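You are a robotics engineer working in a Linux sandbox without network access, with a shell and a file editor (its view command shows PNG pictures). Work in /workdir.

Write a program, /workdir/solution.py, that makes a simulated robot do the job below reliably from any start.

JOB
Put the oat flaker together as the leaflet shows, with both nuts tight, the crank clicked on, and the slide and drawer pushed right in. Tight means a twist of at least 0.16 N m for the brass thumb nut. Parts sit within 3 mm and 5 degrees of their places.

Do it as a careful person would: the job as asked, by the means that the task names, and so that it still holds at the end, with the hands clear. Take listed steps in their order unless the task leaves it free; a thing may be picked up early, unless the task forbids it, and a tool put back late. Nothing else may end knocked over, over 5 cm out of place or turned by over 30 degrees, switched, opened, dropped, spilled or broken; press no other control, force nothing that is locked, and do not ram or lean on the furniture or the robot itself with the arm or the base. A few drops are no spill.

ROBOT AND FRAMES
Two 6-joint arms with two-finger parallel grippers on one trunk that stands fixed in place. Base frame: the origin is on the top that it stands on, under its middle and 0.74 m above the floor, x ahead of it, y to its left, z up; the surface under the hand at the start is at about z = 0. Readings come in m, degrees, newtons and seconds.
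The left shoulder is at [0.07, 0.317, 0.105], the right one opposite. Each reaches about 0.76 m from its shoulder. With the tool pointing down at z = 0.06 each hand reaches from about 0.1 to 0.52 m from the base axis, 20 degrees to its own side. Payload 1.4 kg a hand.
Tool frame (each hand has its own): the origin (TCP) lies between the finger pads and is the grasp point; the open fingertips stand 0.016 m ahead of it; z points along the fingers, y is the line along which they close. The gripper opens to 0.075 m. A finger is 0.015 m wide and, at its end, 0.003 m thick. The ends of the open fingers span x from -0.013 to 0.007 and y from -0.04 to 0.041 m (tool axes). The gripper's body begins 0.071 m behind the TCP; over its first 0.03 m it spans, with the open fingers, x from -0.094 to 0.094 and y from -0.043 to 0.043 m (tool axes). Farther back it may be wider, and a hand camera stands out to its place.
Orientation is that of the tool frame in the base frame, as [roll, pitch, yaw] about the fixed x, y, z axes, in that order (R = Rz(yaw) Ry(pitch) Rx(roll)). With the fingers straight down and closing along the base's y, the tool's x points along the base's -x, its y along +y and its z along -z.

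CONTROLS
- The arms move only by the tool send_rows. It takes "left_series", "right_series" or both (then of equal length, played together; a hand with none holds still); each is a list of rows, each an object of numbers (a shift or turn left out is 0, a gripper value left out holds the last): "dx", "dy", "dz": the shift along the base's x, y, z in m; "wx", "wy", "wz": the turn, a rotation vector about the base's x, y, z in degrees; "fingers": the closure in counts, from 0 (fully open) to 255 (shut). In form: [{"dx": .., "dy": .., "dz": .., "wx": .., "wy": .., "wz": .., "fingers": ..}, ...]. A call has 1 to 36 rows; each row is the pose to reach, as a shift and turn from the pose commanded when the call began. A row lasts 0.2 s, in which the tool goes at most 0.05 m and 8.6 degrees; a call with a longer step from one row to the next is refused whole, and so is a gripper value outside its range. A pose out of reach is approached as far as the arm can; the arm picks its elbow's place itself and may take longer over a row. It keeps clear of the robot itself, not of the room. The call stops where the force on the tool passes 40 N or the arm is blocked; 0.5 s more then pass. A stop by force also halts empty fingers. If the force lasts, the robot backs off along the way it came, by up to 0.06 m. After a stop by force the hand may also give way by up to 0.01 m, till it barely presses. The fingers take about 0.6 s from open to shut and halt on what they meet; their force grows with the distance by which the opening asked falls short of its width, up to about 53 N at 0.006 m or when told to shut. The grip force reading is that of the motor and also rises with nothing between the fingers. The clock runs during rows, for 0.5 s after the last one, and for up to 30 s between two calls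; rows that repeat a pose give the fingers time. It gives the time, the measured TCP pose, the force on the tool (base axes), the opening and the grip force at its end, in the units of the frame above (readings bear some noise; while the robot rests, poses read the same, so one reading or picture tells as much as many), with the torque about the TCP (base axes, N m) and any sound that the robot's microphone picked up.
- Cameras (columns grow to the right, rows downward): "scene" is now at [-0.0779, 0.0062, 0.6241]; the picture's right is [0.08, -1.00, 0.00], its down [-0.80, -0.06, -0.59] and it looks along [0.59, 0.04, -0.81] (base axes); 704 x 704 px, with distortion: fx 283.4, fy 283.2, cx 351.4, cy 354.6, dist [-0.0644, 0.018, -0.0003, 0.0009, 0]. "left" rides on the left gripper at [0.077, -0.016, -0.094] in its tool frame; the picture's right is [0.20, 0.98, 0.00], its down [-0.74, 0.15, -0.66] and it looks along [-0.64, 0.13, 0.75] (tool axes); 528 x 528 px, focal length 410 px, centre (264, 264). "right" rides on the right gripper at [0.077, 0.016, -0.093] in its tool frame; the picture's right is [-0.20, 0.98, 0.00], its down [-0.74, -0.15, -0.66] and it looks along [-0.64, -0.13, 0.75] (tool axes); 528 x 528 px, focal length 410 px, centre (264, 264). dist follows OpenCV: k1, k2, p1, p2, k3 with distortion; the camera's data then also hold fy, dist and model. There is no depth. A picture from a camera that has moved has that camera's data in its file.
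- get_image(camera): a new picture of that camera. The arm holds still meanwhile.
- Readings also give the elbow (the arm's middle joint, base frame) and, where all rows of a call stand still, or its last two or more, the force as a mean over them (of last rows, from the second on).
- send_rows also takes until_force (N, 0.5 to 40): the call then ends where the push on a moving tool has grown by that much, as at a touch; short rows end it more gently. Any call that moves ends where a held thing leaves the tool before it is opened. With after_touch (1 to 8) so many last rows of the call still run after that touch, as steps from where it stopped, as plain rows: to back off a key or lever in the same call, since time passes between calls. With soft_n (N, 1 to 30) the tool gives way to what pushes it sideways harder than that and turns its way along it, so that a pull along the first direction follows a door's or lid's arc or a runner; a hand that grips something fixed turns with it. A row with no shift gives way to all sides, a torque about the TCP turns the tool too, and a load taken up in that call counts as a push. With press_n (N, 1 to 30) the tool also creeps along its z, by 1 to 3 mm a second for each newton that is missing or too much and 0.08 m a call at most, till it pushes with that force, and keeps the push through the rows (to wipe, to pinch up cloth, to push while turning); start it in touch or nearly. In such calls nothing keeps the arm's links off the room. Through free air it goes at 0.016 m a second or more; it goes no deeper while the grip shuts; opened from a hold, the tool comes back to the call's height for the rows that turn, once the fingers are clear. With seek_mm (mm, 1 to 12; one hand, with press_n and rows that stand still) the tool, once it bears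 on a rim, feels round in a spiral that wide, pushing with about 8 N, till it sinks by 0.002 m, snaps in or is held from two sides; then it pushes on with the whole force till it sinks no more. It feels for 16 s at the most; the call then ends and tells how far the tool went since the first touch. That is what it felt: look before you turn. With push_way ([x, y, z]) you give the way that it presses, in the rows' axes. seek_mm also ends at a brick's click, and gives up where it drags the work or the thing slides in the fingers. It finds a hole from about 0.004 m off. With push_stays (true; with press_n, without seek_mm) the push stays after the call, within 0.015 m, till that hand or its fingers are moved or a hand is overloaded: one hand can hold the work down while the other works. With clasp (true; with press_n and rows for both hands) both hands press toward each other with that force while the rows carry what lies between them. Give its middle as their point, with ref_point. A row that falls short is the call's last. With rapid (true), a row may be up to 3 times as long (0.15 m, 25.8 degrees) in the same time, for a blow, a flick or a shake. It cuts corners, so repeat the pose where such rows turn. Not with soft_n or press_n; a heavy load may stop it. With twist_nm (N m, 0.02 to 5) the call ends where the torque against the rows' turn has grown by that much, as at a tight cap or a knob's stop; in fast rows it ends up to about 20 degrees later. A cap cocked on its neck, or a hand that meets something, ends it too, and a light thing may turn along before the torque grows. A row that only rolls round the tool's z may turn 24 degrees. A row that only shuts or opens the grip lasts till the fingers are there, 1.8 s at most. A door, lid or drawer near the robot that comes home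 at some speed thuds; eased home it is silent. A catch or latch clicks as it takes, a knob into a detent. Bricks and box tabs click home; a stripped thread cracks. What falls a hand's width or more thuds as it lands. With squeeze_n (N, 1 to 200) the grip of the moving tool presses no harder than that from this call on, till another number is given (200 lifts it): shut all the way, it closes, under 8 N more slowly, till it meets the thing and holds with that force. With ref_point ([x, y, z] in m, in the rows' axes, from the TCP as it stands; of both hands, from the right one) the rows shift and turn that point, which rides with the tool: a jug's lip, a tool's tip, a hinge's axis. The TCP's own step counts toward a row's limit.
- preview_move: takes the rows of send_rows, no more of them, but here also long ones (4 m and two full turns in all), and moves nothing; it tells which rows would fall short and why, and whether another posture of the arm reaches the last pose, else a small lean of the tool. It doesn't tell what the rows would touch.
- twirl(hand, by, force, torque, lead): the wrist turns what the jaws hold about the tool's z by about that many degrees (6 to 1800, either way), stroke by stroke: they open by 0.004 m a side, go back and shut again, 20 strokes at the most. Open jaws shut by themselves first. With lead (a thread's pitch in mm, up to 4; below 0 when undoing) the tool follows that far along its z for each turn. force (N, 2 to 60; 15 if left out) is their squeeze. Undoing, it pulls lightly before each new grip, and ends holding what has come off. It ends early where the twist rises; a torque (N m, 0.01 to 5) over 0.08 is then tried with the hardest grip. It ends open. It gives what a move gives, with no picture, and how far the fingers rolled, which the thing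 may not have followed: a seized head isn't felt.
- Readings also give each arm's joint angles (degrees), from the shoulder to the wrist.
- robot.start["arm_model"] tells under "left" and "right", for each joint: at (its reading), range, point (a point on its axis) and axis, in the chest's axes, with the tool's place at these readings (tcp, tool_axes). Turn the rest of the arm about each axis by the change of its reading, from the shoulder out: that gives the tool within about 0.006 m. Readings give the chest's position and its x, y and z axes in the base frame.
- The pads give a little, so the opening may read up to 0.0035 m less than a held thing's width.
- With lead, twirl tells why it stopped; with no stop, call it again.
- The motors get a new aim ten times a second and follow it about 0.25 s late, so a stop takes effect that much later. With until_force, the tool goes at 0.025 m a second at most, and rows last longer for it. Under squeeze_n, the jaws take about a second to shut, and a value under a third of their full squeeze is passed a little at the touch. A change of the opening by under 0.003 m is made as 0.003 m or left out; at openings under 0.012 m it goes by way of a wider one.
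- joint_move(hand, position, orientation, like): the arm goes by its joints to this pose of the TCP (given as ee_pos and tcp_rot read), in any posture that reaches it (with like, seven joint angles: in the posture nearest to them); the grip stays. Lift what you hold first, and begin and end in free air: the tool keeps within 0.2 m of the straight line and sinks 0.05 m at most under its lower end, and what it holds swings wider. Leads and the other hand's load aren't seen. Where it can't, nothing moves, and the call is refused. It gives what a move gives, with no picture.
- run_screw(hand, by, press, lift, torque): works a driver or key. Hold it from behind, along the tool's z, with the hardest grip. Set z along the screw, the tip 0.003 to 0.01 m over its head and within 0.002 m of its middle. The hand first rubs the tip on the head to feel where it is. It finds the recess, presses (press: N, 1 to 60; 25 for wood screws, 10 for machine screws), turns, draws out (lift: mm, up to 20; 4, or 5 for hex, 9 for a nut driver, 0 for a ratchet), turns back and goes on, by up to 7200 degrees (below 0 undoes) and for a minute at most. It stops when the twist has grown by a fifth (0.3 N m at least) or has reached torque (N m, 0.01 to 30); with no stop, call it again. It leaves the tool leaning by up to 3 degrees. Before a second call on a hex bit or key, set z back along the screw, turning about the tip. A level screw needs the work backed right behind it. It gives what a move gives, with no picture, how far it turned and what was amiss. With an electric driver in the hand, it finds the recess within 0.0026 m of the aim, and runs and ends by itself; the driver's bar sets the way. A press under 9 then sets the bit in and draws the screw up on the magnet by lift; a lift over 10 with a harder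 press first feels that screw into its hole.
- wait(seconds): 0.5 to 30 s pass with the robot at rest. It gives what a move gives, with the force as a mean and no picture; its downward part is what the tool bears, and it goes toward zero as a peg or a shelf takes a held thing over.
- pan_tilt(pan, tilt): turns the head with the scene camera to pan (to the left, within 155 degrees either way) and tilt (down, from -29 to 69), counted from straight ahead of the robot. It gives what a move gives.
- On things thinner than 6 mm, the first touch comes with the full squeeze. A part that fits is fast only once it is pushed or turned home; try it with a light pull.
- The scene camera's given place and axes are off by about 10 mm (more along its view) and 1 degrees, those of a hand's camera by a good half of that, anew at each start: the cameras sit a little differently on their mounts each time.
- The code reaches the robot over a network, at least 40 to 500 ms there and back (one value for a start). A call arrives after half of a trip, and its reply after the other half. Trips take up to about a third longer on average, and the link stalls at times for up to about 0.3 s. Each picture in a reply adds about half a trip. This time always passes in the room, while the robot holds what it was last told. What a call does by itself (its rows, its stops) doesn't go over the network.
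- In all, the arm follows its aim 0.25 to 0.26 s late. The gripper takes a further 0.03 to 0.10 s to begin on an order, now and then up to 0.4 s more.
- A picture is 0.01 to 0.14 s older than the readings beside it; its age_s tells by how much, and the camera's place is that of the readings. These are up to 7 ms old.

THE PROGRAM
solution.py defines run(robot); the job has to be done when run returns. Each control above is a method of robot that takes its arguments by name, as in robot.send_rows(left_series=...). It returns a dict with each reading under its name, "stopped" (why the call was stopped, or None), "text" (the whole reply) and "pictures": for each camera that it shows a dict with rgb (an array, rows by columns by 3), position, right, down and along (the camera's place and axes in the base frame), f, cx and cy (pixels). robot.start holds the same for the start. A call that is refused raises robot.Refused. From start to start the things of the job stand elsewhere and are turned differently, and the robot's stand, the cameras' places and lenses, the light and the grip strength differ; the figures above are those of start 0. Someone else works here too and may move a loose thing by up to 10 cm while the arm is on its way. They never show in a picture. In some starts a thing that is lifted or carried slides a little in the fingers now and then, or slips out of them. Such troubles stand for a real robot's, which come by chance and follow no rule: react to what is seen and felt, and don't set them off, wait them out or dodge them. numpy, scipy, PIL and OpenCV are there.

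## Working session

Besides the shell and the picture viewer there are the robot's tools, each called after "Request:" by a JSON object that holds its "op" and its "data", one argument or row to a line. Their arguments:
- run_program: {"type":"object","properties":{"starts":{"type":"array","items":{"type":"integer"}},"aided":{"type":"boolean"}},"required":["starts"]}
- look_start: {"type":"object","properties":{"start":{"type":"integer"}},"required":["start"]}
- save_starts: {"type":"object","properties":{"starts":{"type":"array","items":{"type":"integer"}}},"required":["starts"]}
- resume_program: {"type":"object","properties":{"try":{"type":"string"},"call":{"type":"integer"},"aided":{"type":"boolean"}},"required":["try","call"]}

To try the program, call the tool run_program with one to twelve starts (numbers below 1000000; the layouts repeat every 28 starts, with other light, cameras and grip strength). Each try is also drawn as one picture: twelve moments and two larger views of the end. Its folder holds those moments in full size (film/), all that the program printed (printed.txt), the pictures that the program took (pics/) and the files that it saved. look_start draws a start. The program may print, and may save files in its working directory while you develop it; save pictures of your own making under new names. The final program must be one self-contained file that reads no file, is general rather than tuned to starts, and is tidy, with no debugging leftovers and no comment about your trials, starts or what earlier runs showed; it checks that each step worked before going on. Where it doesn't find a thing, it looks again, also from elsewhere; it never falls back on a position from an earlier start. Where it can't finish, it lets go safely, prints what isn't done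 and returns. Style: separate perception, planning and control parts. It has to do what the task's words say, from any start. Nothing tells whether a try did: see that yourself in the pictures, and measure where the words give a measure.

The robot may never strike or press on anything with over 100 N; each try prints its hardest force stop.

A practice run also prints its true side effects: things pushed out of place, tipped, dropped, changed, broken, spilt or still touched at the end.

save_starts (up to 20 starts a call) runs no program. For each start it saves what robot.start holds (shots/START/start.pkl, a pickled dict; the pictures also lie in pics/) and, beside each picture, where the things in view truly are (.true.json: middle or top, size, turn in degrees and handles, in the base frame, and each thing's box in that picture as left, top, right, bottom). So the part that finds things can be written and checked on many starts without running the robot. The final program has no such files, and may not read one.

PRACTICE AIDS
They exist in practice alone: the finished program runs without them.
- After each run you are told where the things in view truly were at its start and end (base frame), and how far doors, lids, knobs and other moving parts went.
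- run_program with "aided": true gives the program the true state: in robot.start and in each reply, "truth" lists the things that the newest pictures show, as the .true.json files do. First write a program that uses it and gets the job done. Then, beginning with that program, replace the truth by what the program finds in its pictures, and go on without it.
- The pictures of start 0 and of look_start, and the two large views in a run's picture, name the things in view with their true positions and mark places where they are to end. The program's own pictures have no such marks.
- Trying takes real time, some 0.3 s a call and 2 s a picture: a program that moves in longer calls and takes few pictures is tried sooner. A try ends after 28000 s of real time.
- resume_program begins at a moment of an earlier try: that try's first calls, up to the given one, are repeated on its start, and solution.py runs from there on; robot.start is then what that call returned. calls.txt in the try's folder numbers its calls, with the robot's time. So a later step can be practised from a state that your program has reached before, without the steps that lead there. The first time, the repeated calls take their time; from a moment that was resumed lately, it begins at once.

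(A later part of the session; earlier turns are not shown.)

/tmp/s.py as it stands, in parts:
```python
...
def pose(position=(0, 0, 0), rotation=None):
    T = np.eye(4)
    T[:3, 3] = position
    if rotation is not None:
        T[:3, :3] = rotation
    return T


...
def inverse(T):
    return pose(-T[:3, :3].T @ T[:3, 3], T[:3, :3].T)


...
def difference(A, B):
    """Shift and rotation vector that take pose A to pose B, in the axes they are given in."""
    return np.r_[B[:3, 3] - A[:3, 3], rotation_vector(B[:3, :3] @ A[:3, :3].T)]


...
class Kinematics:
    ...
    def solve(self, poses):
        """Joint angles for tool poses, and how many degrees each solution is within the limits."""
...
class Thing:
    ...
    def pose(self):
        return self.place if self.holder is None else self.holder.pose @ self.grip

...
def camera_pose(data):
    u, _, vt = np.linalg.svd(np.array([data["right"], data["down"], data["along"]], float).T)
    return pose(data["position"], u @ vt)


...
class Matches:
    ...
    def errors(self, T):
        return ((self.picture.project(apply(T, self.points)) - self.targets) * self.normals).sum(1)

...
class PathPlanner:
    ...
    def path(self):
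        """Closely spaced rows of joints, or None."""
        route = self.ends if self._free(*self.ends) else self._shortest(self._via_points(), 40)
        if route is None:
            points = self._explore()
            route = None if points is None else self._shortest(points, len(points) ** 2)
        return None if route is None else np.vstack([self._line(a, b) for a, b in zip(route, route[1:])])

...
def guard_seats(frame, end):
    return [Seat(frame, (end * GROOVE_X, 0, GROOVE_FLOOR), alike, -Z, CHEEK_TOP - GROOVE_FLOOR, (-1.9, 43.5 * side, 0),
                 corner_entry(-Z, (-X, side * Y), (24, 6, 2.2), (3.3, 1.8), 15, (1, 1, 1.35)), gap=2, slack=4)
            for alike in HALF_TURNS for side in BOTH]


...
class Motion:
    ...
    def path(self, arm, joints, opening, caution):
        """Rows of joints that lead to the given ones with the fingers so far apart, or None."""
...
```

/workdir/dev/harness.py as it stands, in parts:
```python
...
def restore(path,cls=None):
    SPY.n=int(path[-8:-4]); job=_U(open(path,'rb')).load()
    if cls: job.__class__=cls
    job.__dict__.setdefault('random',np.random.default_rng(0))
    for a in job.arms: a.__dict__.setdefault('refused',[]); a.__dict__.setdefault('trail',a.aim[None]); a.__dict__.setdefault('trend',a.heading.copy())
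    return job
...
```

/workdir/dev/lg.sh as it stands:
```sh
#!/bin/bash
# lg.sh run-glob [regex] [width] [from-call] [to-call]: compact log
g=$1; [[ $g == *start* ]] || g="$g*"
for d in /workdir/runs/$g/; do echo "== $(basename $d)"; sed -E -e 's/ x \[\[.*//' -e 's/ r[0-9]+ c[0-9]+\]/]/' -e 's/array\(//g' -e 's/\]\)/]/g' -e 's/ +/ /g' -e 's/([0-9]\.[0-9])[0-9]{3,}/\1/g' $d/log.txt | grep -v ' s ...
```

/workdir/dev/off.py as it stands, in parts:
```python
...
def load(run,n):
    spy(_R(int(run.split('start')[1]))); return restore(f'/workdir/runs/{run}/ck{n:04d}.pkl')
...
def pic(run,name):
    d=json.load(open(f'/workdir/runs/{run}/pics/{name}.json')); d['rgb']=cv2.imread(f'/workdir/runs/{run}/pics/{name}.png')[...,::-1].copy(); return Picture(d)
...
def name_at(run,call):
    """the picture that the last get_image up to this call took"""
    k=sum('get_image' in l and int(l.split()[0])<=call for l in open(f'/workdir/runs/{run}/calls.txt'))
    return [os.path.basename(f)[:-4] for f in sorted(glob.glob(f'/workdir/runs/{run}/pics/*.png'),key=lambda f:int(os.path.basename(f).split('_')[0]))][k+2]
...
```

```bash
cd /workdir && cat dev/off.py dev/harness.py src/d_kinematics.py
```

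```text
"""exec this for offline work with checkpoints: s=load('037_start24',111)"""
import os; os.chdir('/tmp')
exec(open('/workdir/dev/harness.py').read())
class _R:
    Refused=KeyError
    def __init__(s,n): s.start=pickle.load(open(f'/workdir/shots/{n%28}/start.pkl','rb'))
def load(run,n):
    spy(_R(int(run.split('start')[1]))); return restore(f'/workdir/runs/{run}/ck{n:04d}.pkl')
def listing(s):
    for t in s.world.things:
        if t.kind.name!='obstacle': print(t.kind.name,(t.middle*1e3).round(),round(yaw_of(t.place)),'F'*t.fitted,end='; ')
    print()
def pic(run,name):
    d=json.load(open(f'/workdir/runs/{run}/pics/{name}.json')); d['rgb']=cv2.imread(f'/workdir/runs/{run}/pics/{name}.png')[...,::-1].copy(); return Picture(d)
def names(run,cam='scene'): return [os.path.basename(f)[:-4] for f in sorted(glob.glob(f'/workdir/runs/{run}/pics/*{cam}.png'),key=lambda f:int(os.path.basename(f).split('_')[0]))]
def fresh(run):
    """a job with parked arms and the first overview picture"""
    spy(_R(int(run.split('start')[1]))); s=DevJob(SPY)
    for a,g in zip(s.arms,(1,-1)): a.aim=np.array(BEHIND,float)*[g,1,1,1,1,1]; a.read_pose=a.nominal.tool_pose(a.aim)
    return s,s.cameras._with_hands(pic(run,names(run)[1]))
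def name_at(run,call):
    """the picture that the last get_image up to this call took"""
    k=sum('get_image' in l and int(l.split()[0])<=call for l in open(f'/workdir/runs/{run}/calls.txt'))
    return [os.path.basename(f)[:-4] for f in sorted(glob.glob(f'/workdir/runs/{run}/pics/*.png'),key=lambda f:int(os.path.basename(f).split('_')[0]))][k+2]
def put(s,run,call):
    """sets the arm that took that picture to its pose then"""
    nm=name_at(run,call); a=s.left if 'left' in nm else s.right; p=pic(run,nm)
    a.read_pose=p.pose@inverse(a.nominal_camera); a.aim=a.joints; a.correction=np.zeros(6); p.arm=a; p.pose=a.pose@a.camera; return a,s.cameras._with_hands(p)
def parked(s,a,post=None):
    a.aim=np.array(post or ASIDE,float)*[1 if a is s.left else -1,1,1,1,1,1]; a.read_pose=a.nominal.tool_pose(a.aim); a.correction=np.zeros(6)
def nearest(s,a,rows,opening=None):
    S=s.carried_spheres(a,opening); T,links=a.kin.chain(rows); P=np.concatenate([placed_points(T,S),link_points(links)],1); R=np.r_[S[:,3],LINK_RADII]
    for i,p in enumerate(P):
        out=[(((t.distance(p)-R)[:len(S)].min()),t.kind.name,(t.distance(p)-R)[:len(S)].argmin()) for t in s.world.things if t.holder is not a]+[((p[:,2]-R)[:len(S)].min(),'table',(p[:,2]-R)[:len(S)].argmin())]
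        d,n,k=min(out); dl,nl=min(((t.distance(p[len(S)+2:])-LINK_RADII[2:]).min(),t.kind.name) for t in s.world.things if t.holder is not a)
        print(i+1,rows[i].round(),'%.0f'%(d*1e3),n,(S[k]*1e3).round(),'link %.0f'%(dl*1e3),nl)
"""development only: loads src, logs, checkpoints, overlays"""
import os
os.environ['OMP_NUM_THREADS']=os.environ['OPENBLAS_NUM_THREADS']='1'
import glob, pickle, time, sys, json, traceback, io
for _f in sorted(glob.glob('/workdir/src/*.py')): exec(compile(open(_f).read(),_f,'exec'))
cv2.setNumThreads(1)
np.set_printoptions(precision=2,suppress=True,linewidth=170)
_log=open('log.txt','a',buffering=1); T0=time.time(); U=np.array([1e3,1e3,1e3,1,1,1])
class Spy:
    def __init__(s,robot,n=0): s._r=robot; s.start=robot.start; s.n=n; s.Refused=robot.Refused; s.t=0; s.last_truth=[]; s.keep(robot.start)
    def keep(s,r):
        s.t=r.get('t',s.t)
        if r.get('truth'): s.last_truth=r['truth']
    def __getattr__(s,name):
        f=getattr(s._r,name)
        def g(**k):
            r=f(**k); s.n+=1; s.keep(r); s.last=r
            extra={a:b for a,b in k.items() if 'series' not in a and a!='camera'}
            if name=='preview_move': return r
            if r.get('stopped') or 'out of reach' in r.get('text','') or 'sound' in r.get('text','').lower() or VERBOSE and extra: log('  call',name,extra,'stopped:',r.get('stopped'),'|',' / '.join(l for l in r['text'].split('\n') if not l.startswith(('left_','right_','chest','head','t:','truth','left joints','right joints')))[:500])
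            odd={a:b for a,b in r.items() if not a.startswith(('left_','right_','chest','head pan','truth','left joints','right joints')) and a not in ('t','text','pictures','stopped','taken','stops so far') and not a.startswith('stopped in') and 'out of reach' not in a}
            for a in [a for a in odd if a.startswith('hardest')]:
                if s.__dict__.get('hard')==odd[a]: del odd[a]
                else: s.hard=odd[a]
            if odd and name!='preview_move': log('  ODD',name,str(odd)[:300])
            return r
        return g
SPY=None; VERBOSE=False
def log(*a):
    print('[%d %.0fs r%.0f c%.0f]'%(SPY.n,SPY.t,time.time()-T0,time.process_time()) if SPY else '',*a,file=_log)
def overlay(items,size=None,gamma=0.75):
    pic=items[0][0]; pts=[pic.project(apply(T,sh.points[visible_edges(pic,sh,T,o)])) for _,sh,T,o in items]
    k=1.5; box=np.array([0,0,pic.size])
    if size and len(pts[0]):
        lo,hi=pts[0].min(0),pts[0].max(0); w=max((hi-lo).max()*1.5+30,160); box=np.array([*((lo+hi)/2-w/2),w]); k=size/w
    n=size or int(box[2]*k); M=np.array([[k,0,-box[0]*k],[0,k,-box[1]*k]])
    im=(255*(np.clip(cv2.warpAffine(pic.rgb,M,(n,n),flags=cv2.INTER_CUBIC),0,255)/255)**gamma).astype(np.uint8)
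    for P,c in zip(pts,[(0,255,0),(0,255,255),(255,255,0),(255,0,255)]*9):
        for p in (P-box[:2])*k: cv2.circle(im,(int(p[0]*8),int(p[1]*8)),6,c,-1,cv2.LINE_AA,3)
    return im[::-1,::-1].copy() if pic.size==528 else im
def show(adj,name,size=None):
    items=adj.fit.items
    for i,pic in enumerate(dict.fromkeys(it[0] for it in items)):
        cv2.imwrite('o%04d_%s%s.jpg'%(SPY.n,name.replace(' ','_'),'_b'*i),overlay([it for it in items if it[0] is pic],size)[...,::-1])
    log('  fit',name,' '.join('%s %.2f/%d'%(t.kind.name,adj.support[t],adj.count[t]) for t in adj.things),'x',(adj.fit.x.reshape(-1,6)*U).round(1).tolist())
class _P(pickle.Pickler):
    def persistent_id(s,o):
        if isinstance(o,Spy): return ('robot',)
        if isinstance(o,Kind) and KINDS.get(o.name) is o: return ('kind',o.name)
        if isinstance(o,Shape):
            for k in KINDS.values():
                if k.shape is o: return ('shape',k.name)
        if isinstance(o,type(log)) and globals().get(o.__name__) is o: return ('class',o.__name__)
        if isinstance(o,type) and globals().get(o.__name__) is o and o.__module__ not in sys.builtin_module_names and o.__name__ in OWN: return ('class',o.__name__)
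class _U(pickle.Unpickler):
    def persistent_load(s,p): return {'robot':lambda:SPY,'kind':lambda:KINDS[p[1]],'shape':lambda:KINDS[p[1]].shape,'class':lambda:globals()[p[1]]}[p[0]]()
import re
OWN={'DevJob','T'}|{m for _f in glob.glob('/workdir/src/*.py') for m in re.findall(r'^class (\w+)',open(_f).read(),re.M)}
def checkpoint(job,name=''):
    with open('ck%04d.pkl'%SPY.n,'wb') as f: _P(f).dump(job)
    log('CHECKPOINT',name)
def restore(path,cls=None):
    SPY.n=int(path[-8:-4]); job=_U(open(path,'rb')).load()
    if cls: job.__class__=cls
    job.__dict__.setdefault('random',np.random.default_rng(0))
    for a in job.arms: a.__dict__.setdefault('refused',[]); a.__dict__.setdefault('trail',a.aim[None]); a.__dict__.setdefault('trend',a.heading.copy())
    return job
def keep(pic,name):
    if pic is not None: cv2.imwrite('o%04d_%s.jpg'%(SPY.n,name),(255*(pic.rgb[::-1,::-1,::-1]/255)**.7).astype(np.uint8),[1,97])
def start_number(): return int(re.findall(r'start(\d+)',os.getcwd())[0])
def spy(robot):
    global SPY; SPY=Spy(robot); return SPY
NAMES={'bronze bush':'bush','long roller':'long roller','short roller':'short roller','clear guard':'guard','bearing clamp':'clamp','oat hopper':'hopper','feed slide':'slide','hopper lid':'lid','flake drawer':'drawer','brass thumb nut':'nut','flaker crank':'crank'}
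def truth_in_frame(job,name):
    F=inverse(job.world.frame.place)
    return [((apply(F,t['centre'])*1e3).round(1).tolist(),round(t['yaw']),t['tilt']) for t in getattr(SPY,'last_truth',[]) if NAMES.get(t['name'])==name]
class DevJob(Job):
    until=None
    def survey(s):
        if s.world.frame is None:
            Job.survey(s); log('frame',s.world.frame.place[:2,3]*1e3,yaw_of(s.world.frame.place)); checkpoint(s,'calibrated')
    def persist(s,step):
        if step.done: return
        if step.title==s.until: raise KeyboardInterrupt('stop')
        Job.persist(s,step); checkpoint(s,step.title)
def go(s):
    try: s.run()
    except (Exception,KeyboardInterrupt): log(traceback.format_exc())
def ck(run,title):
    d='/workdir/runs/%s_start%d'%(run,start_number())
    n=int([l for l in open(d+'/log.txt') if 'CHECKPOINT '+title in l][0][1:].split()[0]); return '%s/ck%04d.pkl'%(d,n)
# =====================================================================================
# Kinematics
# =====================================================================================


class Kinematics:
    """Closed-form model of one arm.  Joint rows are [base, shoulder, elbow, pitch, yaw, roll], as read.

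    Its errors are the joints' offsets (6), the mount's and the tool's displacement (6 each) and the
    sag of three joints.  Without errors it is the model that the robot itself uses.
    """

    SHOULDER = np.array([0.02, 0.105])
    UPPER, FORE, FORE_BEND, WRIST = 0.264, float(np.hypot(0.245, 0.06)), 13.761, 0.074
    TCP_FROM_WRIST = np.array([0.044, 0.0, 0.1663])
    USUAL_ERRORS = np.r_[0, 0.2, 0.2, 0.7, 0, 0, np.zeros(4), -0.5, 0, -0.0004, 0, -0.0004, np.zeros(3), 1, 1, 1]
    ERROR_SPREADS = np.r_[1.5, 0.6, 0.8, 1.3, 1.5, 1.8, [0.002] * 3, 0.4, 0.6, 0.01, [0.0012] * 3, [0.2] * 3, [0.3] * 3]

    def __init__(self, description, errors=np.zeros(21)):
        self.description, self.errors = description, errors
        self.mount = displaced(shift(*description["point"][0][:2]), errors[6:12])
        self.tool = shift(*self.TCP_FROM_WRIST) @ displaced(np.eye(4), errors[12:18])
        limits = np.array(description["range"], float)[[0, 1, 3, 4, 5, 6]]
        limits[[0, 5]] *= np.sign(description["axis"][0][2])
        self.low, self.high = limits.min(1), limits.max(1)
        self.low[4], self.high[4] = 15, 165

    def _misreading(self, q):
        a = np.radians(q)
        lean = a[:, 1:4].sum(1)
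        slant = np.cos(lean) * np.cos(a[:, 4])
        sag = np.zeros_like(q)
        sag[:, 1] = self.errors[18] * (0.37 * np.sin(a[:, 1]) + 0.27 * np.sin(a[:, 1] + a[:, 2] - 0.24))
        sag[:, 3] = self.errors[19] * 0.64 * np.sin(lean)
        sag[:, 4] = -self.errors[20] * (0.25 * slant + 0.12 * np.tanh(10 * slant))
        return self.errors[:6] + sag

    def solve(self, poses):
        """Joint angles for tool poses, and how many degrees each solution is within the limits."""
        T = inverse(self.mount) @ np.asarray(poses).reshape(-1, 4, 4) @ inverse(self.tool)
        tx, tz, wrist = T[:, :3, 0], T[:, :3, 2], T[:, :3, 3]
        azimuth = np.arctan2(wrist[:, 1], wrist[:, 0])
        out = np.stack([np.cos(azimuth), np.sin(azimuth), 0 * azimuth], 1)
        lean = np.arctan2((tz * out).sum(1), tz[:, 2]) % (2 * np.pi)
        r = np.hypot(wrist[:, 0], wrist[:, 1]) - self.WRIST * np.sin(lean) - self.SHOULDER[0]
        h = wrist[:, 2] - self.WRIST * np.cos(lean) - self.SHOULDER[1]
        cosine = (r * r + h * h - self.UPPER ** 2 - self.FORE ** 2) / (2 * self.UPPER * self.FORE)
        bend = np.arccos(np.clip(cosine, -1, 1))
        shoulder = np.arctan2(r, h) - np.arctan2(self.FORE * np.sin(bend), self.UPPER + self.FORE * np.cos(bend))
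        hinge = out * np.cos(lean)[:, None] - Z * np.sin(lean)[:, None]
        yaw = np.arccos(np.clip((tz * np.cross(Z, out)).sum(1), -1, 1))
        roll = np.arctan2((np.cross(hinge, tx) * tz).sum(1), (hinge * tx).sum(1))
        true = np.degrees(np.stack([azimuth, shoulder, bend, lean - shoulder - bend, yaw, roll], 1))
        true += [0, 0, self.FORE_BEND, -self.FORE_BEND, 0, 0]
        q = true - self._misreading(true - self.errors[:6])
        margin = np.minimum(q - self.low, self.high - q).min(1)
        return q, np.minimum(margin, (0.965 - cosine) * 100)

    def chain(self, joints):
        """Tool poses, and the shoulder, elbow, pitch joint and wrist points, for rows of joints."""
        q = np.asarray(joints, float).reshape(-1, 6)
        a = np.radians(q + self._misreading(q))
        out = np.stack([np.cos(a[:, 0]), np.sin(a[:, 0]), 0 * a[:, 0]], 1)

        def link(angle):
            return out * np.sin(angle)[:, None] + Z * np.cos(angle)[:, None]

        lean = a[:, 1:4].sum(1)
        shoulder = out * self.SHOULDER[0] + Z * self.SHOULDER[1]
        elbow = shoulder + self.UPPER * link(a[:, 1])
        pitch = elbow + self.FORE * link(a[:, 1] + a[:, 2] - np.radians(self.FORE_BEND))
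        wrist = pitch + self.WRIST * link(lean)
        tz = link(lean) * np.sin(a[:, 4:5]) + np.cross(Z, out) * np.cos(a[:, 4:5])
        hinge = link(lean + np.pi / 2)
        tx = hinge * np.cos(a[:, 5:6]) + np.cross(tz, hinge) * np.sin(a[:, 5:6])
        T = np.tile(np.eye(4), (len(a), 1, 1))
        T[:, :3] = np.stack([tx, np.cross(tz, tx), tz, wrist], 2)
        return self.mount @ T @ self.tool, apply(self.mount, np.stack([shoulder, elbow, pitch, wrist], 1))

    def tool_pose(self, joints):
        return self.chain(joints)[0][0]
```

```bash
cd /workdir && cat > /tmp/a.py <<'E'
exec(open('/workdir/dev/off.py').read())
s=load('067_start122',297)
a=s.left
print(a.kin.low,a.kin.high)
run='067_start122'
for c in (309,313,316,318,322,337,342):
    nm=name_at(run,c); p=pic(run,nm); T=p.pose@inverse(a.nominal_camera)
    print(c,nm,a.nominal.solve(T)[0][0].round(1))
seats=guard_seats(s.world.frame,1)
g=KINDS['guard'].grasps[19]
for st in seats:
    q,sl=a.kin.solve(np.array([st.route[0],st.at(st.entry[0]),*st.route[1:],st.place])@g)
    print(q.round(1),sl.round(1))
E
python3 /tmp/a.py
```

```text
[-173.  -88.    2.  -88.   15. -118.] [148. 118. 175.  88. 165. 118.]
309 349_left [  7.5   1.2 115.8  67.  111.1 -86.8]
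313 353_left [  7.7   1.4 116.1  67.3 111.3 -86.8]
316 356_left [ -38.8    9.1   84.    64.    89.6 -111.2]
318 358_left [ -38.4    9.4   86.8   62.    89.9 -111.3]
322 362_left [ -38.4    9.4   86.7   62.    89.6 -111.2]
337 378_right [-54.6  64.6  13.8 132.8  73.  -71.5]
342 383_right [-54.6  64.6  13.8 132.8  73.  -71.5]
[[ -33.9    2.3   98.1   49.5   99.8 -117.7]
 [ -33.9    2.2  101.    46.8   99.8 -117.7]
 [ -34.     2.2  102.9   44.8   99.8 -117.7]
 [ -29.6   26.9   66.    81.4  109.2 -114.2]
 [ -29.7   25.9   75.9   72.5  109.2 -114.3]] [0.3 0.3 0.3 3.8 3.7]
[[ -38.3    9.9   83.2   64.4   89.7 -114.6]
 [ -38.3    9.5   86.5   61.5   89.7 -114.6]
 [ -38.4    9.3   88.7   59.5   89.7 -114.7]
 [ -29.6   26.9   66.    81.4  109.2 -114.2]
 [ -29.7   25.9   75.9   72.5  109.2 -114.3]] [3.4 3.4 3.3 3.8 3.7]
[[-54.6  54.6  13.7 115.   64.9  36.3]
 [-54.6  55.6  13.7 114.   64.9  36.2]
 [-54.6  56.4  13.7 113.3  64.9  36.2]
 [-49.1  61.7  13.7 124.3  78.9  46.6]
 [-49.1  64.9  13.7 121.1  78.9  46.5]] [-30.2 -26.  -25.3 -76.  -61.5]
[[-57.2  58.8  13.7 121.9  58.   34.8]
 [-57.3  59.9  13.7 120.9  58.   34.8]
 [-57.3  60.7  13.7 120.1  58.   34.8]
 [-49.1  61.7  13.7 124.3  78.9  46.6]
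 [-49.1  64.9  13.7 121.1  78.9  46.5]] [-48.9 -43.7 -40.1 -76.  -61.5]
```

View /workdir/runs/067_start122/film.png

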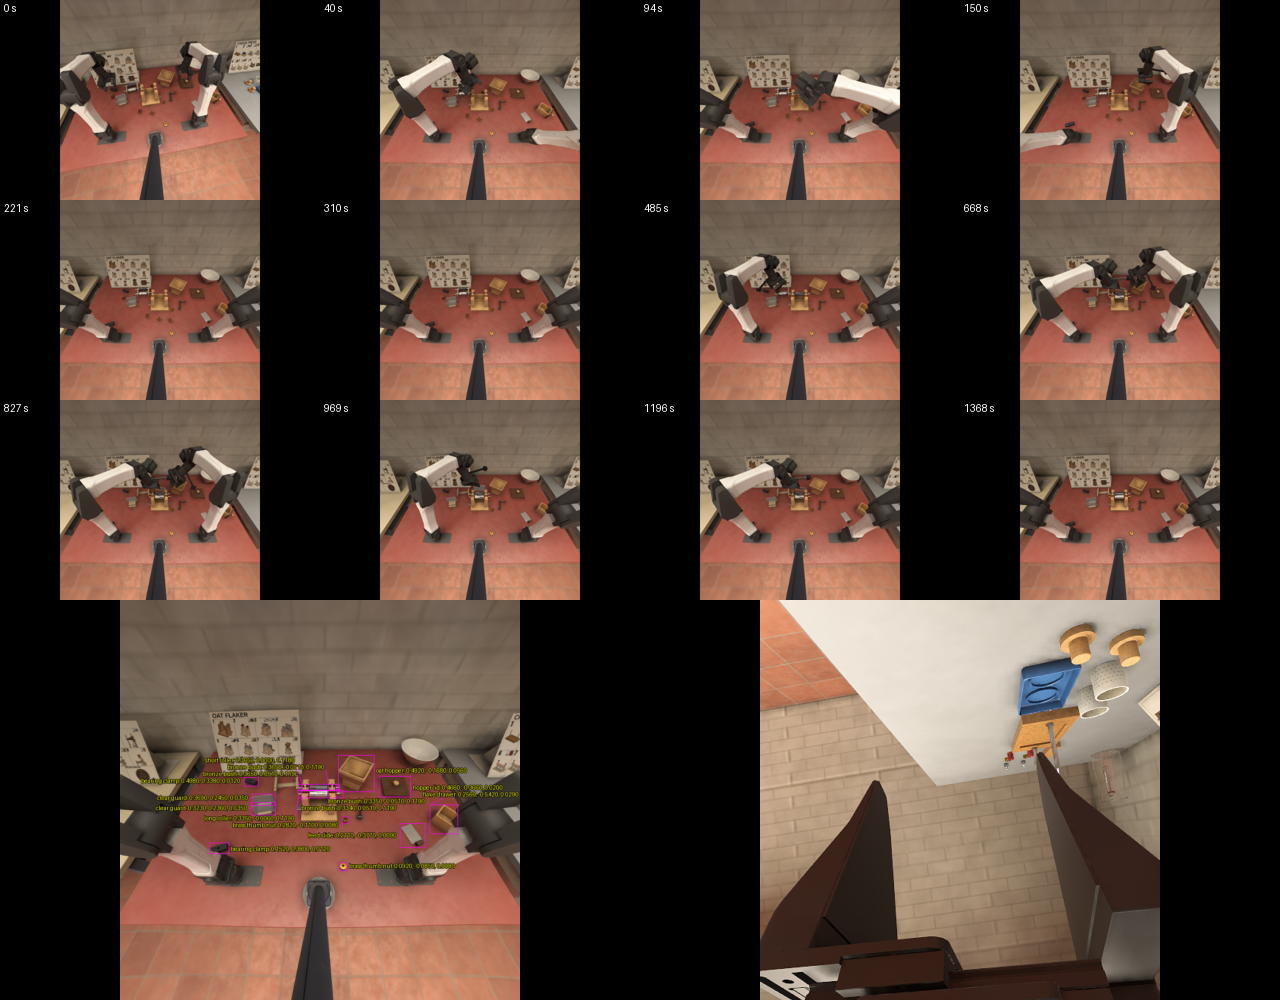

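```bash
cd /workdir && cat > /tmp/a.py <<'E'
exec(open('/workdir/dev/off.py').read())
s=load('067_start122',297)
print(s.left.nominal.description['range'])
out={'left':[], 'right':[]}
for d in sorted(glob.glob('/workdir/runs/06[237]_start*')):
    fs=sorted(glob.glob(d+'/pics/*.json'),key=lambda f:int(os.path.basename(f).split('_')[0]))
    if not fs: continue
    ck0=sorted(glob.glob(d+'/ck*.pkl'))[0]
    j=restore(ck0)
    for a in j.arms:
        for f in fs:
            if a.side in os.path.basename(f):
                dd=json.load(open(f)); T=camera_pose(dd)@inverse(a.nominal_camera)
                out[a.side].append(a.nominal.solve(T)[0][0])
for k,v in out.items():
    v=np.array(v); print(k,len(v))
    for j in range(6):
        x=np.sort(v[:,j]); print(j,x[[0,1,2,3,5,10,20,40]].round(1),x[::-1][[0,1,2,3,5,10,20,40]].round(1))
E
python3 /tmp/a.py
```

```text
[[-148.0, 173.0], [-88.0, 118.0], [0.0, 0.0], [2.0, 175.0], [-88.0, 88.0], [2.0, 178.0], [-118.0, 118.0]]
left 4197
0 [-131.4 -126.2 -125.4 -105.   -94.4  -87.8  -86.2  -83.1] [63.3 62.6 62.6 62.4 60.2 58.7 55.8 47.8]
1 [-67.5 -67.  -63.1 -57.9 -57.4 -56.1 -53.  -45. ] [57.6 56.1 55.6 54.9 53.9 53.4 52.7 50.4]
2 [32.5 32.9 33.1 33.2 33.8 35.5 39.3 40.9] [165.5 165.3 163.1 162.7 160.1 159.6 157.2 153. ]
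3 [-56.5 -43.9 -34.9 -34.9 -34.3 -33.3 -31.9 -30.4] [86.3 86.  85.9 85.9 85.8 85.5 85.2 84.9]
4 [18.6 20.3 21.1 22.1 23.3 25.1 25.7 35.4] [151.4 150.7 150.  147.2 147.2 144.4 142.2 141.5]
5 [-115.3 -115.2 -114.6 -114.4 -114.  -113.6 -113.3 -111.3] [115.6 115.1 115.  114.9 114.8 114.8 114.4 113. ]
right 3557
0 [-122.1  -99.6  -99.4  -98.9  -91.9  -80.9  -72.4  -57. ] [117.3 114.2 110.3 108.  107.7  92.2  87.1  84.9]
1 [-59.  -56.1 -56.  -55.3 -54.7 -54.4 -51.3 -41.2] [57.7 57.3 56.3 56.1 56.  54.1 53.3 51.4]
2 [31.7 34.1 34.3 34.4 34.6 35.3 36.9 40. ] [163.8 162.9 162.6 162.6 162.4 161.7 160.1 152. ]
3 [-45.7 -32.5 -23.2 -22.7 -19.5 -12.2  -7.9  -0.1] [87.6 87.1 86.8 86.4 85.8 85.1 85.  84.7]
4 [17.8 20.3 22.2 23.5 23.7 25.2 29.1 32.3] [160.1 159.2 159.  158.8 157.6 156.  148.7 144.7]
5 [-115.4 -114.7 -114.6 -114.6 -114.6 -114.3 -113.7 -111.8] [114.2 113.6 113.5 113.1 113.  112.7 112.3 110.2]
```

```bash
cd /workdir && cat > /tmp/a.py <<'E'
exec(open('/workdir/dev/off.py').read())
s=load('067_start122',297)
print(s.left.kin.errors[:6], s.left.correction, difference(s.left.nominal_camera,s.left.camera)*U)
for d in sorted(glob.glob('/workdir/runs/06[237]_start*')):
    fs=sorted(glob.glob(d+'/pics/*.json'),key=lambda f:int(os.path.basename(f).split('_')[0]))
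    if not fs: continue
    j=restore(sorted(glob.glob(d+'/ck*.pkl'))[0])
    line=os.path.basename(d)
    for a in j.arms:
        v=np.array([a.nominal.solve(camera_pose(json.load(open(f)))@inverse(a.nominal_camera))[0][0] for f in fs if a.side in os.path.basename(f)])
        line+=' | %s roll %.1f %.1f off %.1f; pitch %.1f off %.1f'%(a.side[0],v[:,5].min(),v[:,5].max(),a.kin.errors[5],v[:,3].max(),a.kin.errors[3])
    print(line)
E
python3 /tmp/a.py; grep -c . runs/067_start122/log.txt; grep -E 'ODD|out of reach|preview' runs/067_start122/log.txt | head -5 | cut -c1-250
```

```text
[-0.21  0.41  0.05 -4.69 -1.05 -6.94] [ 0.    0.   -0.    0.36  0.26  0.01] [-3.54  3.02 -0.85 -0.09  0.02  0.52]
062_start100 | l roll -110.4 110.0 off -2.3; pitch 84.4 off 2.8 | r roll -111.1 112.3 off 0.9; pitch 82.4 off 1.4
062_start101 | l roll -111.0 106.1 off 0.6; pitch 84.0 off 0.8 | r roll -103.6 103.4 off -5.1; pitch 84.9 off -2.9
062_start102 | l roll -98.6 114.1 off 3.2; pitch 81.2 off -2.3 | r roll -108.2 101.0 off -0.3; pitch 84.1 off 1.5
062_start103 | l roll -109.6 112.4 off -1.0; pitch 85.4 off -0.8 | r roll -114.0 108.5 off 1.8; pitch 85.1 off -0.6
062_start104 | l roll -61.5 103.5 off 0.2; pitch 83.4 off 0.5 | r roll -115.4 106.8 off -2.6; pitch 85.1 off 1.0
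062_start105 | l roll -101.2 110.0 off -1.3; pitch 81.5 off 1.2 | r roll -111.8 111.4 off 0.5; pitch 85.2 off 1.1
062_start106 | l roll -109.5 110.6 off -2.2; pitch 81.3 off 0.5 | r roll -111.8 108.1 off 1.4; pitch 85.0 off 2.0
062_start119 | l roll -87.1 113.1 off 1.5; pitch 84.3 off 1.0 | r roll -110.0 104.3 off 1.2; pitch 84.2 off 3.5
062_start96 | l roll -85.0 99.7 off -2.6; pitch 83.9 off 0.0 | r roll -110.0 96.6 off -1.1; pitch 84.0 off -4.4
062_start97 | l roll -86.0 112.0 off 1.5; pitch 85.8 off -0.0 | r roll -112.7 92.0 off 5.2; pitch 84.8 off 2.8
062_start98 | l roll -111.0 112.9 off 0.9; pitch 84.5 off -0.9 | r roll -112.8 100.9 off -1.2; pitch 84.4 off 0.6
062_start99 | l roll -113.5 107.9 off 2.6; pitch 82.4 off 1.4 | r roll -108.3 113.1 off -1.3; pitch 85.8 off 2.0
063_start107 | l roll -102.3 114.2 off -2.1; pitch 85.2 off -0.7 | r roll -104.0 100.2 off 0.1; pitch 82.9 off -3.7
063_start108 | l roll -114.0 114.9 off 1.1; pitch 86.0 off 0.8 | r roll -114.7 113.1 off 0.2; pitch 82.8 off -4.7
063_start109 | l roll -112.1 94.3 off -1.4; pitch 83.9 off -0.9 | r roll -107.3 93.1 off -0.6; pitch 84.2 off -1.9
063_start110 | l roll -115.3 113.0 off -0.1; pitch 84.1 off -3.8 | r roll -110.8 105.4 off -0.0; pitch 82.7 off 0.2
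063_start111 | l roll -112.6 104.9 off -3.9; pitch 85.4 off 2.9 | r roll -106.2 102.7 off 2.4; pitch 83.8 off 0.9
063_start112 | l roll -105.0 111.5 off 2.7; pitch 83.5 off 2.9 | r roll -103.7 67.0 off 0.8; pitch 84.3 off 0.7
063_start113 | l roll -113.8 114.1 off 0.5; pitch 84.2 off 1.3 | r roll -113.8 113.5 off 2.5; pitch 83.9 off -1.1
063_start114 | l roll -113.4 101.9 off -1.9; pitch 83.5 off 0.1 | r roll -113.5 106.0 off 1.2; pitch 82.7 off 1.1
063_start115 | l roll -109.9 112.0 off -2.2; pitch 84.0 off -0.5 | r roll -108.9 110.4 off -0.4; pitch 82.2 off -1.3
063_start116 | l roll -102.0 114.2 off -0.7; pitch 80.8 off 3.7 | r roll -113.7 106.2 off -0.1; pitch 81.7 off 5.1
063_start117 | l roll -101.0 108.0 off 2.8; pitch 85.8 off 1.4 | r roll -113.4 94.8 off 3.8; pitch 85.0 off 1.8
063_start118 | l roll -109.5 111.2 off -2.0; pitch 86.3 off 0.7 | r roll -107.9 108.6 off -1.4; pitch 85.6 off 1.3
067_start120 | l roll -111.9 108.1 off 1.0; pitch 83.3 off 1.6 | r roll -110.4 112.1 off -2.7; pitch 83.9 off 1.2
067_start121 | l roll -114.6 115.6 off -0.0; pitch 85.9 off -0.7 | r roll -108.6 81.8 off 3.1; pitch 82.1 off -0.7
067_start122 | l roll -111.3 111.0 off -6.9; pitch 82.8 off -4.7 | r roll -109.7 59.4 off 0.4; pitch 84.4 off -3.3
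067_start123 | l roll -100.2 114.0 off 1.5; pitch 84.4 off -2.2 | r roll -113.5 86.7 off 3.8; pitch 85.8 off -0.7
067_start124 | l roll -105.8 115.1 off -2.5; pitch 84.0 off 0.2 | r roll -105.7 108.9 off -0.7; pitch 85.6 off -4.2
067_start125 | l roll -85.1 111.5 off 1.5; pitch 83.9 off 0.0 | r roll -113.3 114.2 off 5.4; pitch 86.8 off 2.8
067_start126 | l roll -110.4 110.0 off 0.8; pitch 84.2 off -1.0 | r roll -109.6 105.7 off -1.2; pitch 84.1 off 0.7
067_start127 | l roll -113.2 107.5 off 2.5; pitch 81.3 off 1.2 | r roll -107.2 113.6 off -1.5; pitch 85.1 off 2.0
067_start128 | l roll -107.7 112.1 off -2.5; pitch 84.5 off 2.7 | r roll -110.2 112.3 off 1.1; pitch 87.1 off 1.6
067_start129 | l roll -112.3 108.9 off 0.6; pitch 84.4 off 0.6 | r roll -104.9 100.1 off -5.1; pitch 85.4 off -3.0
067_start130 | l roll -87.5 112.1 off 3.4; pitch 84.4 off -2.4 | r roll -106.5 88.9 off 0.1; pitch 87.6 off 1.6
067_start131 | l roll -110.2 110.7 off -1.0; pitch 85.5 off -0.9 | r roll -106.8 70.6 off 1.6; pitch 84.2 off -0.6
503
```

```bash
cd /workdir && N=70 dev/lg.sh 067_start124 '.' 200 775 900; echo; N=50 dev/lg.sh 067_start127 '.' 200 830 900
```

```text
== 067_start124
[779 1264s] fit align hopper 0.82/500 slide 0.75/141
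[781 1271s] pushed 3 None [ 1.25 -1.58 10.32 1.53 -1.38 -1.17] [-8.4 -1.7 2.4]
[782 1272s] pushed 7 None [ 3.73 -2.42 14.58 2.37 -1.78 -1.66] [-5.7 -1.3 0.4]
[788 1279s] fit inspect slide 0.74/142 hopper 0.78/445
[788 1279s] error slide [-0.92 0.32 -0.19 -0.11 -0.17 -1.75]
[788 1279s] CHECKPOINT slide
[792 1284s] fit locate drawer drawer 0.87/488
[792 1284s] moves drawer [ 402.9 -507.15 28.25] [('right', 75, [ 0. , -0.17, -0.98], [263.03, -99.47])]
[796 1291s] fit before grasp drawer 0.86/528
[798 1294s] closed 11.6 11.5 [-0.02 0.73 -0. -0.19 0.26 -0.22] [ 0.4 -1.5 1. ]
[800 1296s] fit sight drawer 0.81/426
[809 1314s] fit sight drawer 0.80/535 frame 0.72/391
[812 1316s] fit sight drawer 0.79/684 frame 0.71/366
[812 1316s] hover [-0.9 0.73 0.05 0.56 -0.27 0.23] [ 0. -0. 0.]
[812 1316s] has_room drawer 7.8 0.7
[813 1321s] entered 0 short 3.6 [-3.75 -2.05 -1.65 -0.77 0.47 -0.29] [ 0.4 2.4 -0.1]
[814 1322s] sunk 1.5 short 3.6 [-3. -1.46 3.18 -0.36 -1.42 0.79] [-2.7 -2. -2.2]
[819 1326s] wide 0.44/804 [-54.71 -1.02 -3.57 0.27 -7.36 0.61]
[819 1326s] wide 0.40/697 [-52.53 2.75 -7.6 5.44 -10.24 3.89]
[819 1326s] wide 0.36/754 [-52.99 -1.95 -3.19 0.11 -7.55 3.26]
[819 1326s] wide 0.42/748 [-50.87 2.19 -7.03 6.45 -9.71 -0.61]
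[819 1326s] wide 0.39/773 [-56.13 3.3 -1.19 3.48 -8.19 -2.58]
[819 1326s] wide 0.40/757 [-55.12 -0.46 -7.29 5.3 -5.93 0.77]
[819 1326s] fit inspect drawer 0.43/691 frame 0.59/480
[826 1341s] wide 0.33/405 [-47.93 7.73 -10.33 0.15 -19.48 2.86]
[826 1341s] wide 0.28/407 [-60.94 3.35 -6.13 -1.38 -14.95 -1.39]
[826 1341s] wide 0.22/355 [-57. -4.59 3.7 2.09 -7.5 12.76]
[826 1341s] wide 0.27/361 [-52.91 -0.34 -0.96 2.05 -10.97 5.83]
[826 1341s] wide 0.20/353 [-57.3 12.13 5.46 5.38 -3.21 8.38]
[826 1341s] wide 0.23/355 [-61.17 5.84 10.37 6.28 -3.49 8.01]
[826 1341s] fit inspect drawer 0.21/354 frame 0.68/242
[831 1357s] wide 0.29/387 [-48.45 -4.28 -5.36 -2.11 -19.78 1.08]
[831 1357s] wide 0.22/187 [-59.7 -7.05 21.04 -2.03 1.23 4.51]
[831 1357s] wide 0.37/283 [-48.59 -10.15 17.52 -0.57 -3.34 2.47]
[831 1357s] wide 0.24/196 [-55.36 -16.71 20.88 -0.91 1.58 5.18]
[831 1357s] wide 0.22/185 [-56.18 -10.63 21.39 -2.38 1.25 8.16]
[831 1357s] wide 0.42/261 [-50.64 -3.65 17.97 -1.02 -2.86 7.74]
[831 1357s] fit inspect drawer 0.21/330 frame 0.63/420
[831 1357s] TROUBLE drawer the drawer is not in its place

== 067_start127
[830 1634s] pushed 7 None [12.84 15.46 5.57 0.2 -1.91 4.87] [-1.1 1.3 1. ]
[831 1635s] pushed 12 None [18.13 19.53 8.58 -0.3 -2.97 6.94] [-2.8 1.7 1.9]
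[838 1646s] fit inspect drawer 0.62/323 frame 0.72/478
[838 1646s] error drawer [-24.94 -2.31 -0.13 0.28 -0.5 2.08]
[843 1660s] fit inspect drawer 0.74/328 frame 0.71/431
[843 1660s] error drawer [-26.11 -1.32 0.85 -0.46 0.38 0.79]
[847 1667s] fit align frame 0.68/287 drawer 0.72/171
[849 1673s] pushed 7 None [14.54 -9.61 9.73 0.58 -2.92 -4.25] [-2. 0.7 0.2]
[850 1675s] pushed 12 None [ 15.52 -10.5 9.68 0.61 -3.03 -4.7 ] [-6.9 0.2 -0.5]
[858 1696s] fit inspect drawer 0.74/210 frame 0.69/476
[858 1696s] error drawer [-16.86 1.75 1.14 0.35 0.24 -0.34]
[864 1712s] fit inspect drawer 0.71/271 frame 0.69/459
[864 1712s] error drawer [-14.89 2.41 -0.1 0.2 -0.5 -1.42]
[864 1712s] TROUBLE drawer the drawer does not go right in
[869 1725s] fit inspect drawer 0.72/311 frame 0.71/437
[869 1725s] error drawer [-16.32 1.07 0.84 0.44 0.64 -0.48]
[873 1733s] fit align frame 0.69/333 drawer 0.72/146
[875 1739s] pushed 3 None [-1.09 5.89 1.85 0.5 -1.04 1.46] [-10.4 5.7 5. ]
[876 1740s] pushed 7 None [-0.47 6.87 1.44 0.49 -1.31 1.43] [-13.6 5.3 4. ]
[883 1751s] fit inspect drawer 0.60/299 frame 0.75/507
[883 1751s] error drawer [ 0.37 0.41 0.57 0.39 -1.23 0.49]
[883 1751s] CHECKPOINT drawer
[888 1763s] fit locate lid lid 0.73/374
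[888 1763s] moves lid [ 466.82 -426.98 19.35] [('right', 99, [ 0.32, 0.56, -0.76], [340.8, 0.7])]
[892 1768s] fit before grasp lid 0.72/214
[894 1772s] closed 24.6 25.8 [-0.17 -0.17 0.42 0.07 0.3 -0.08] [-0.3 -0.4 1.7]
[896 1773s] fit sight lid 0.64/243
```

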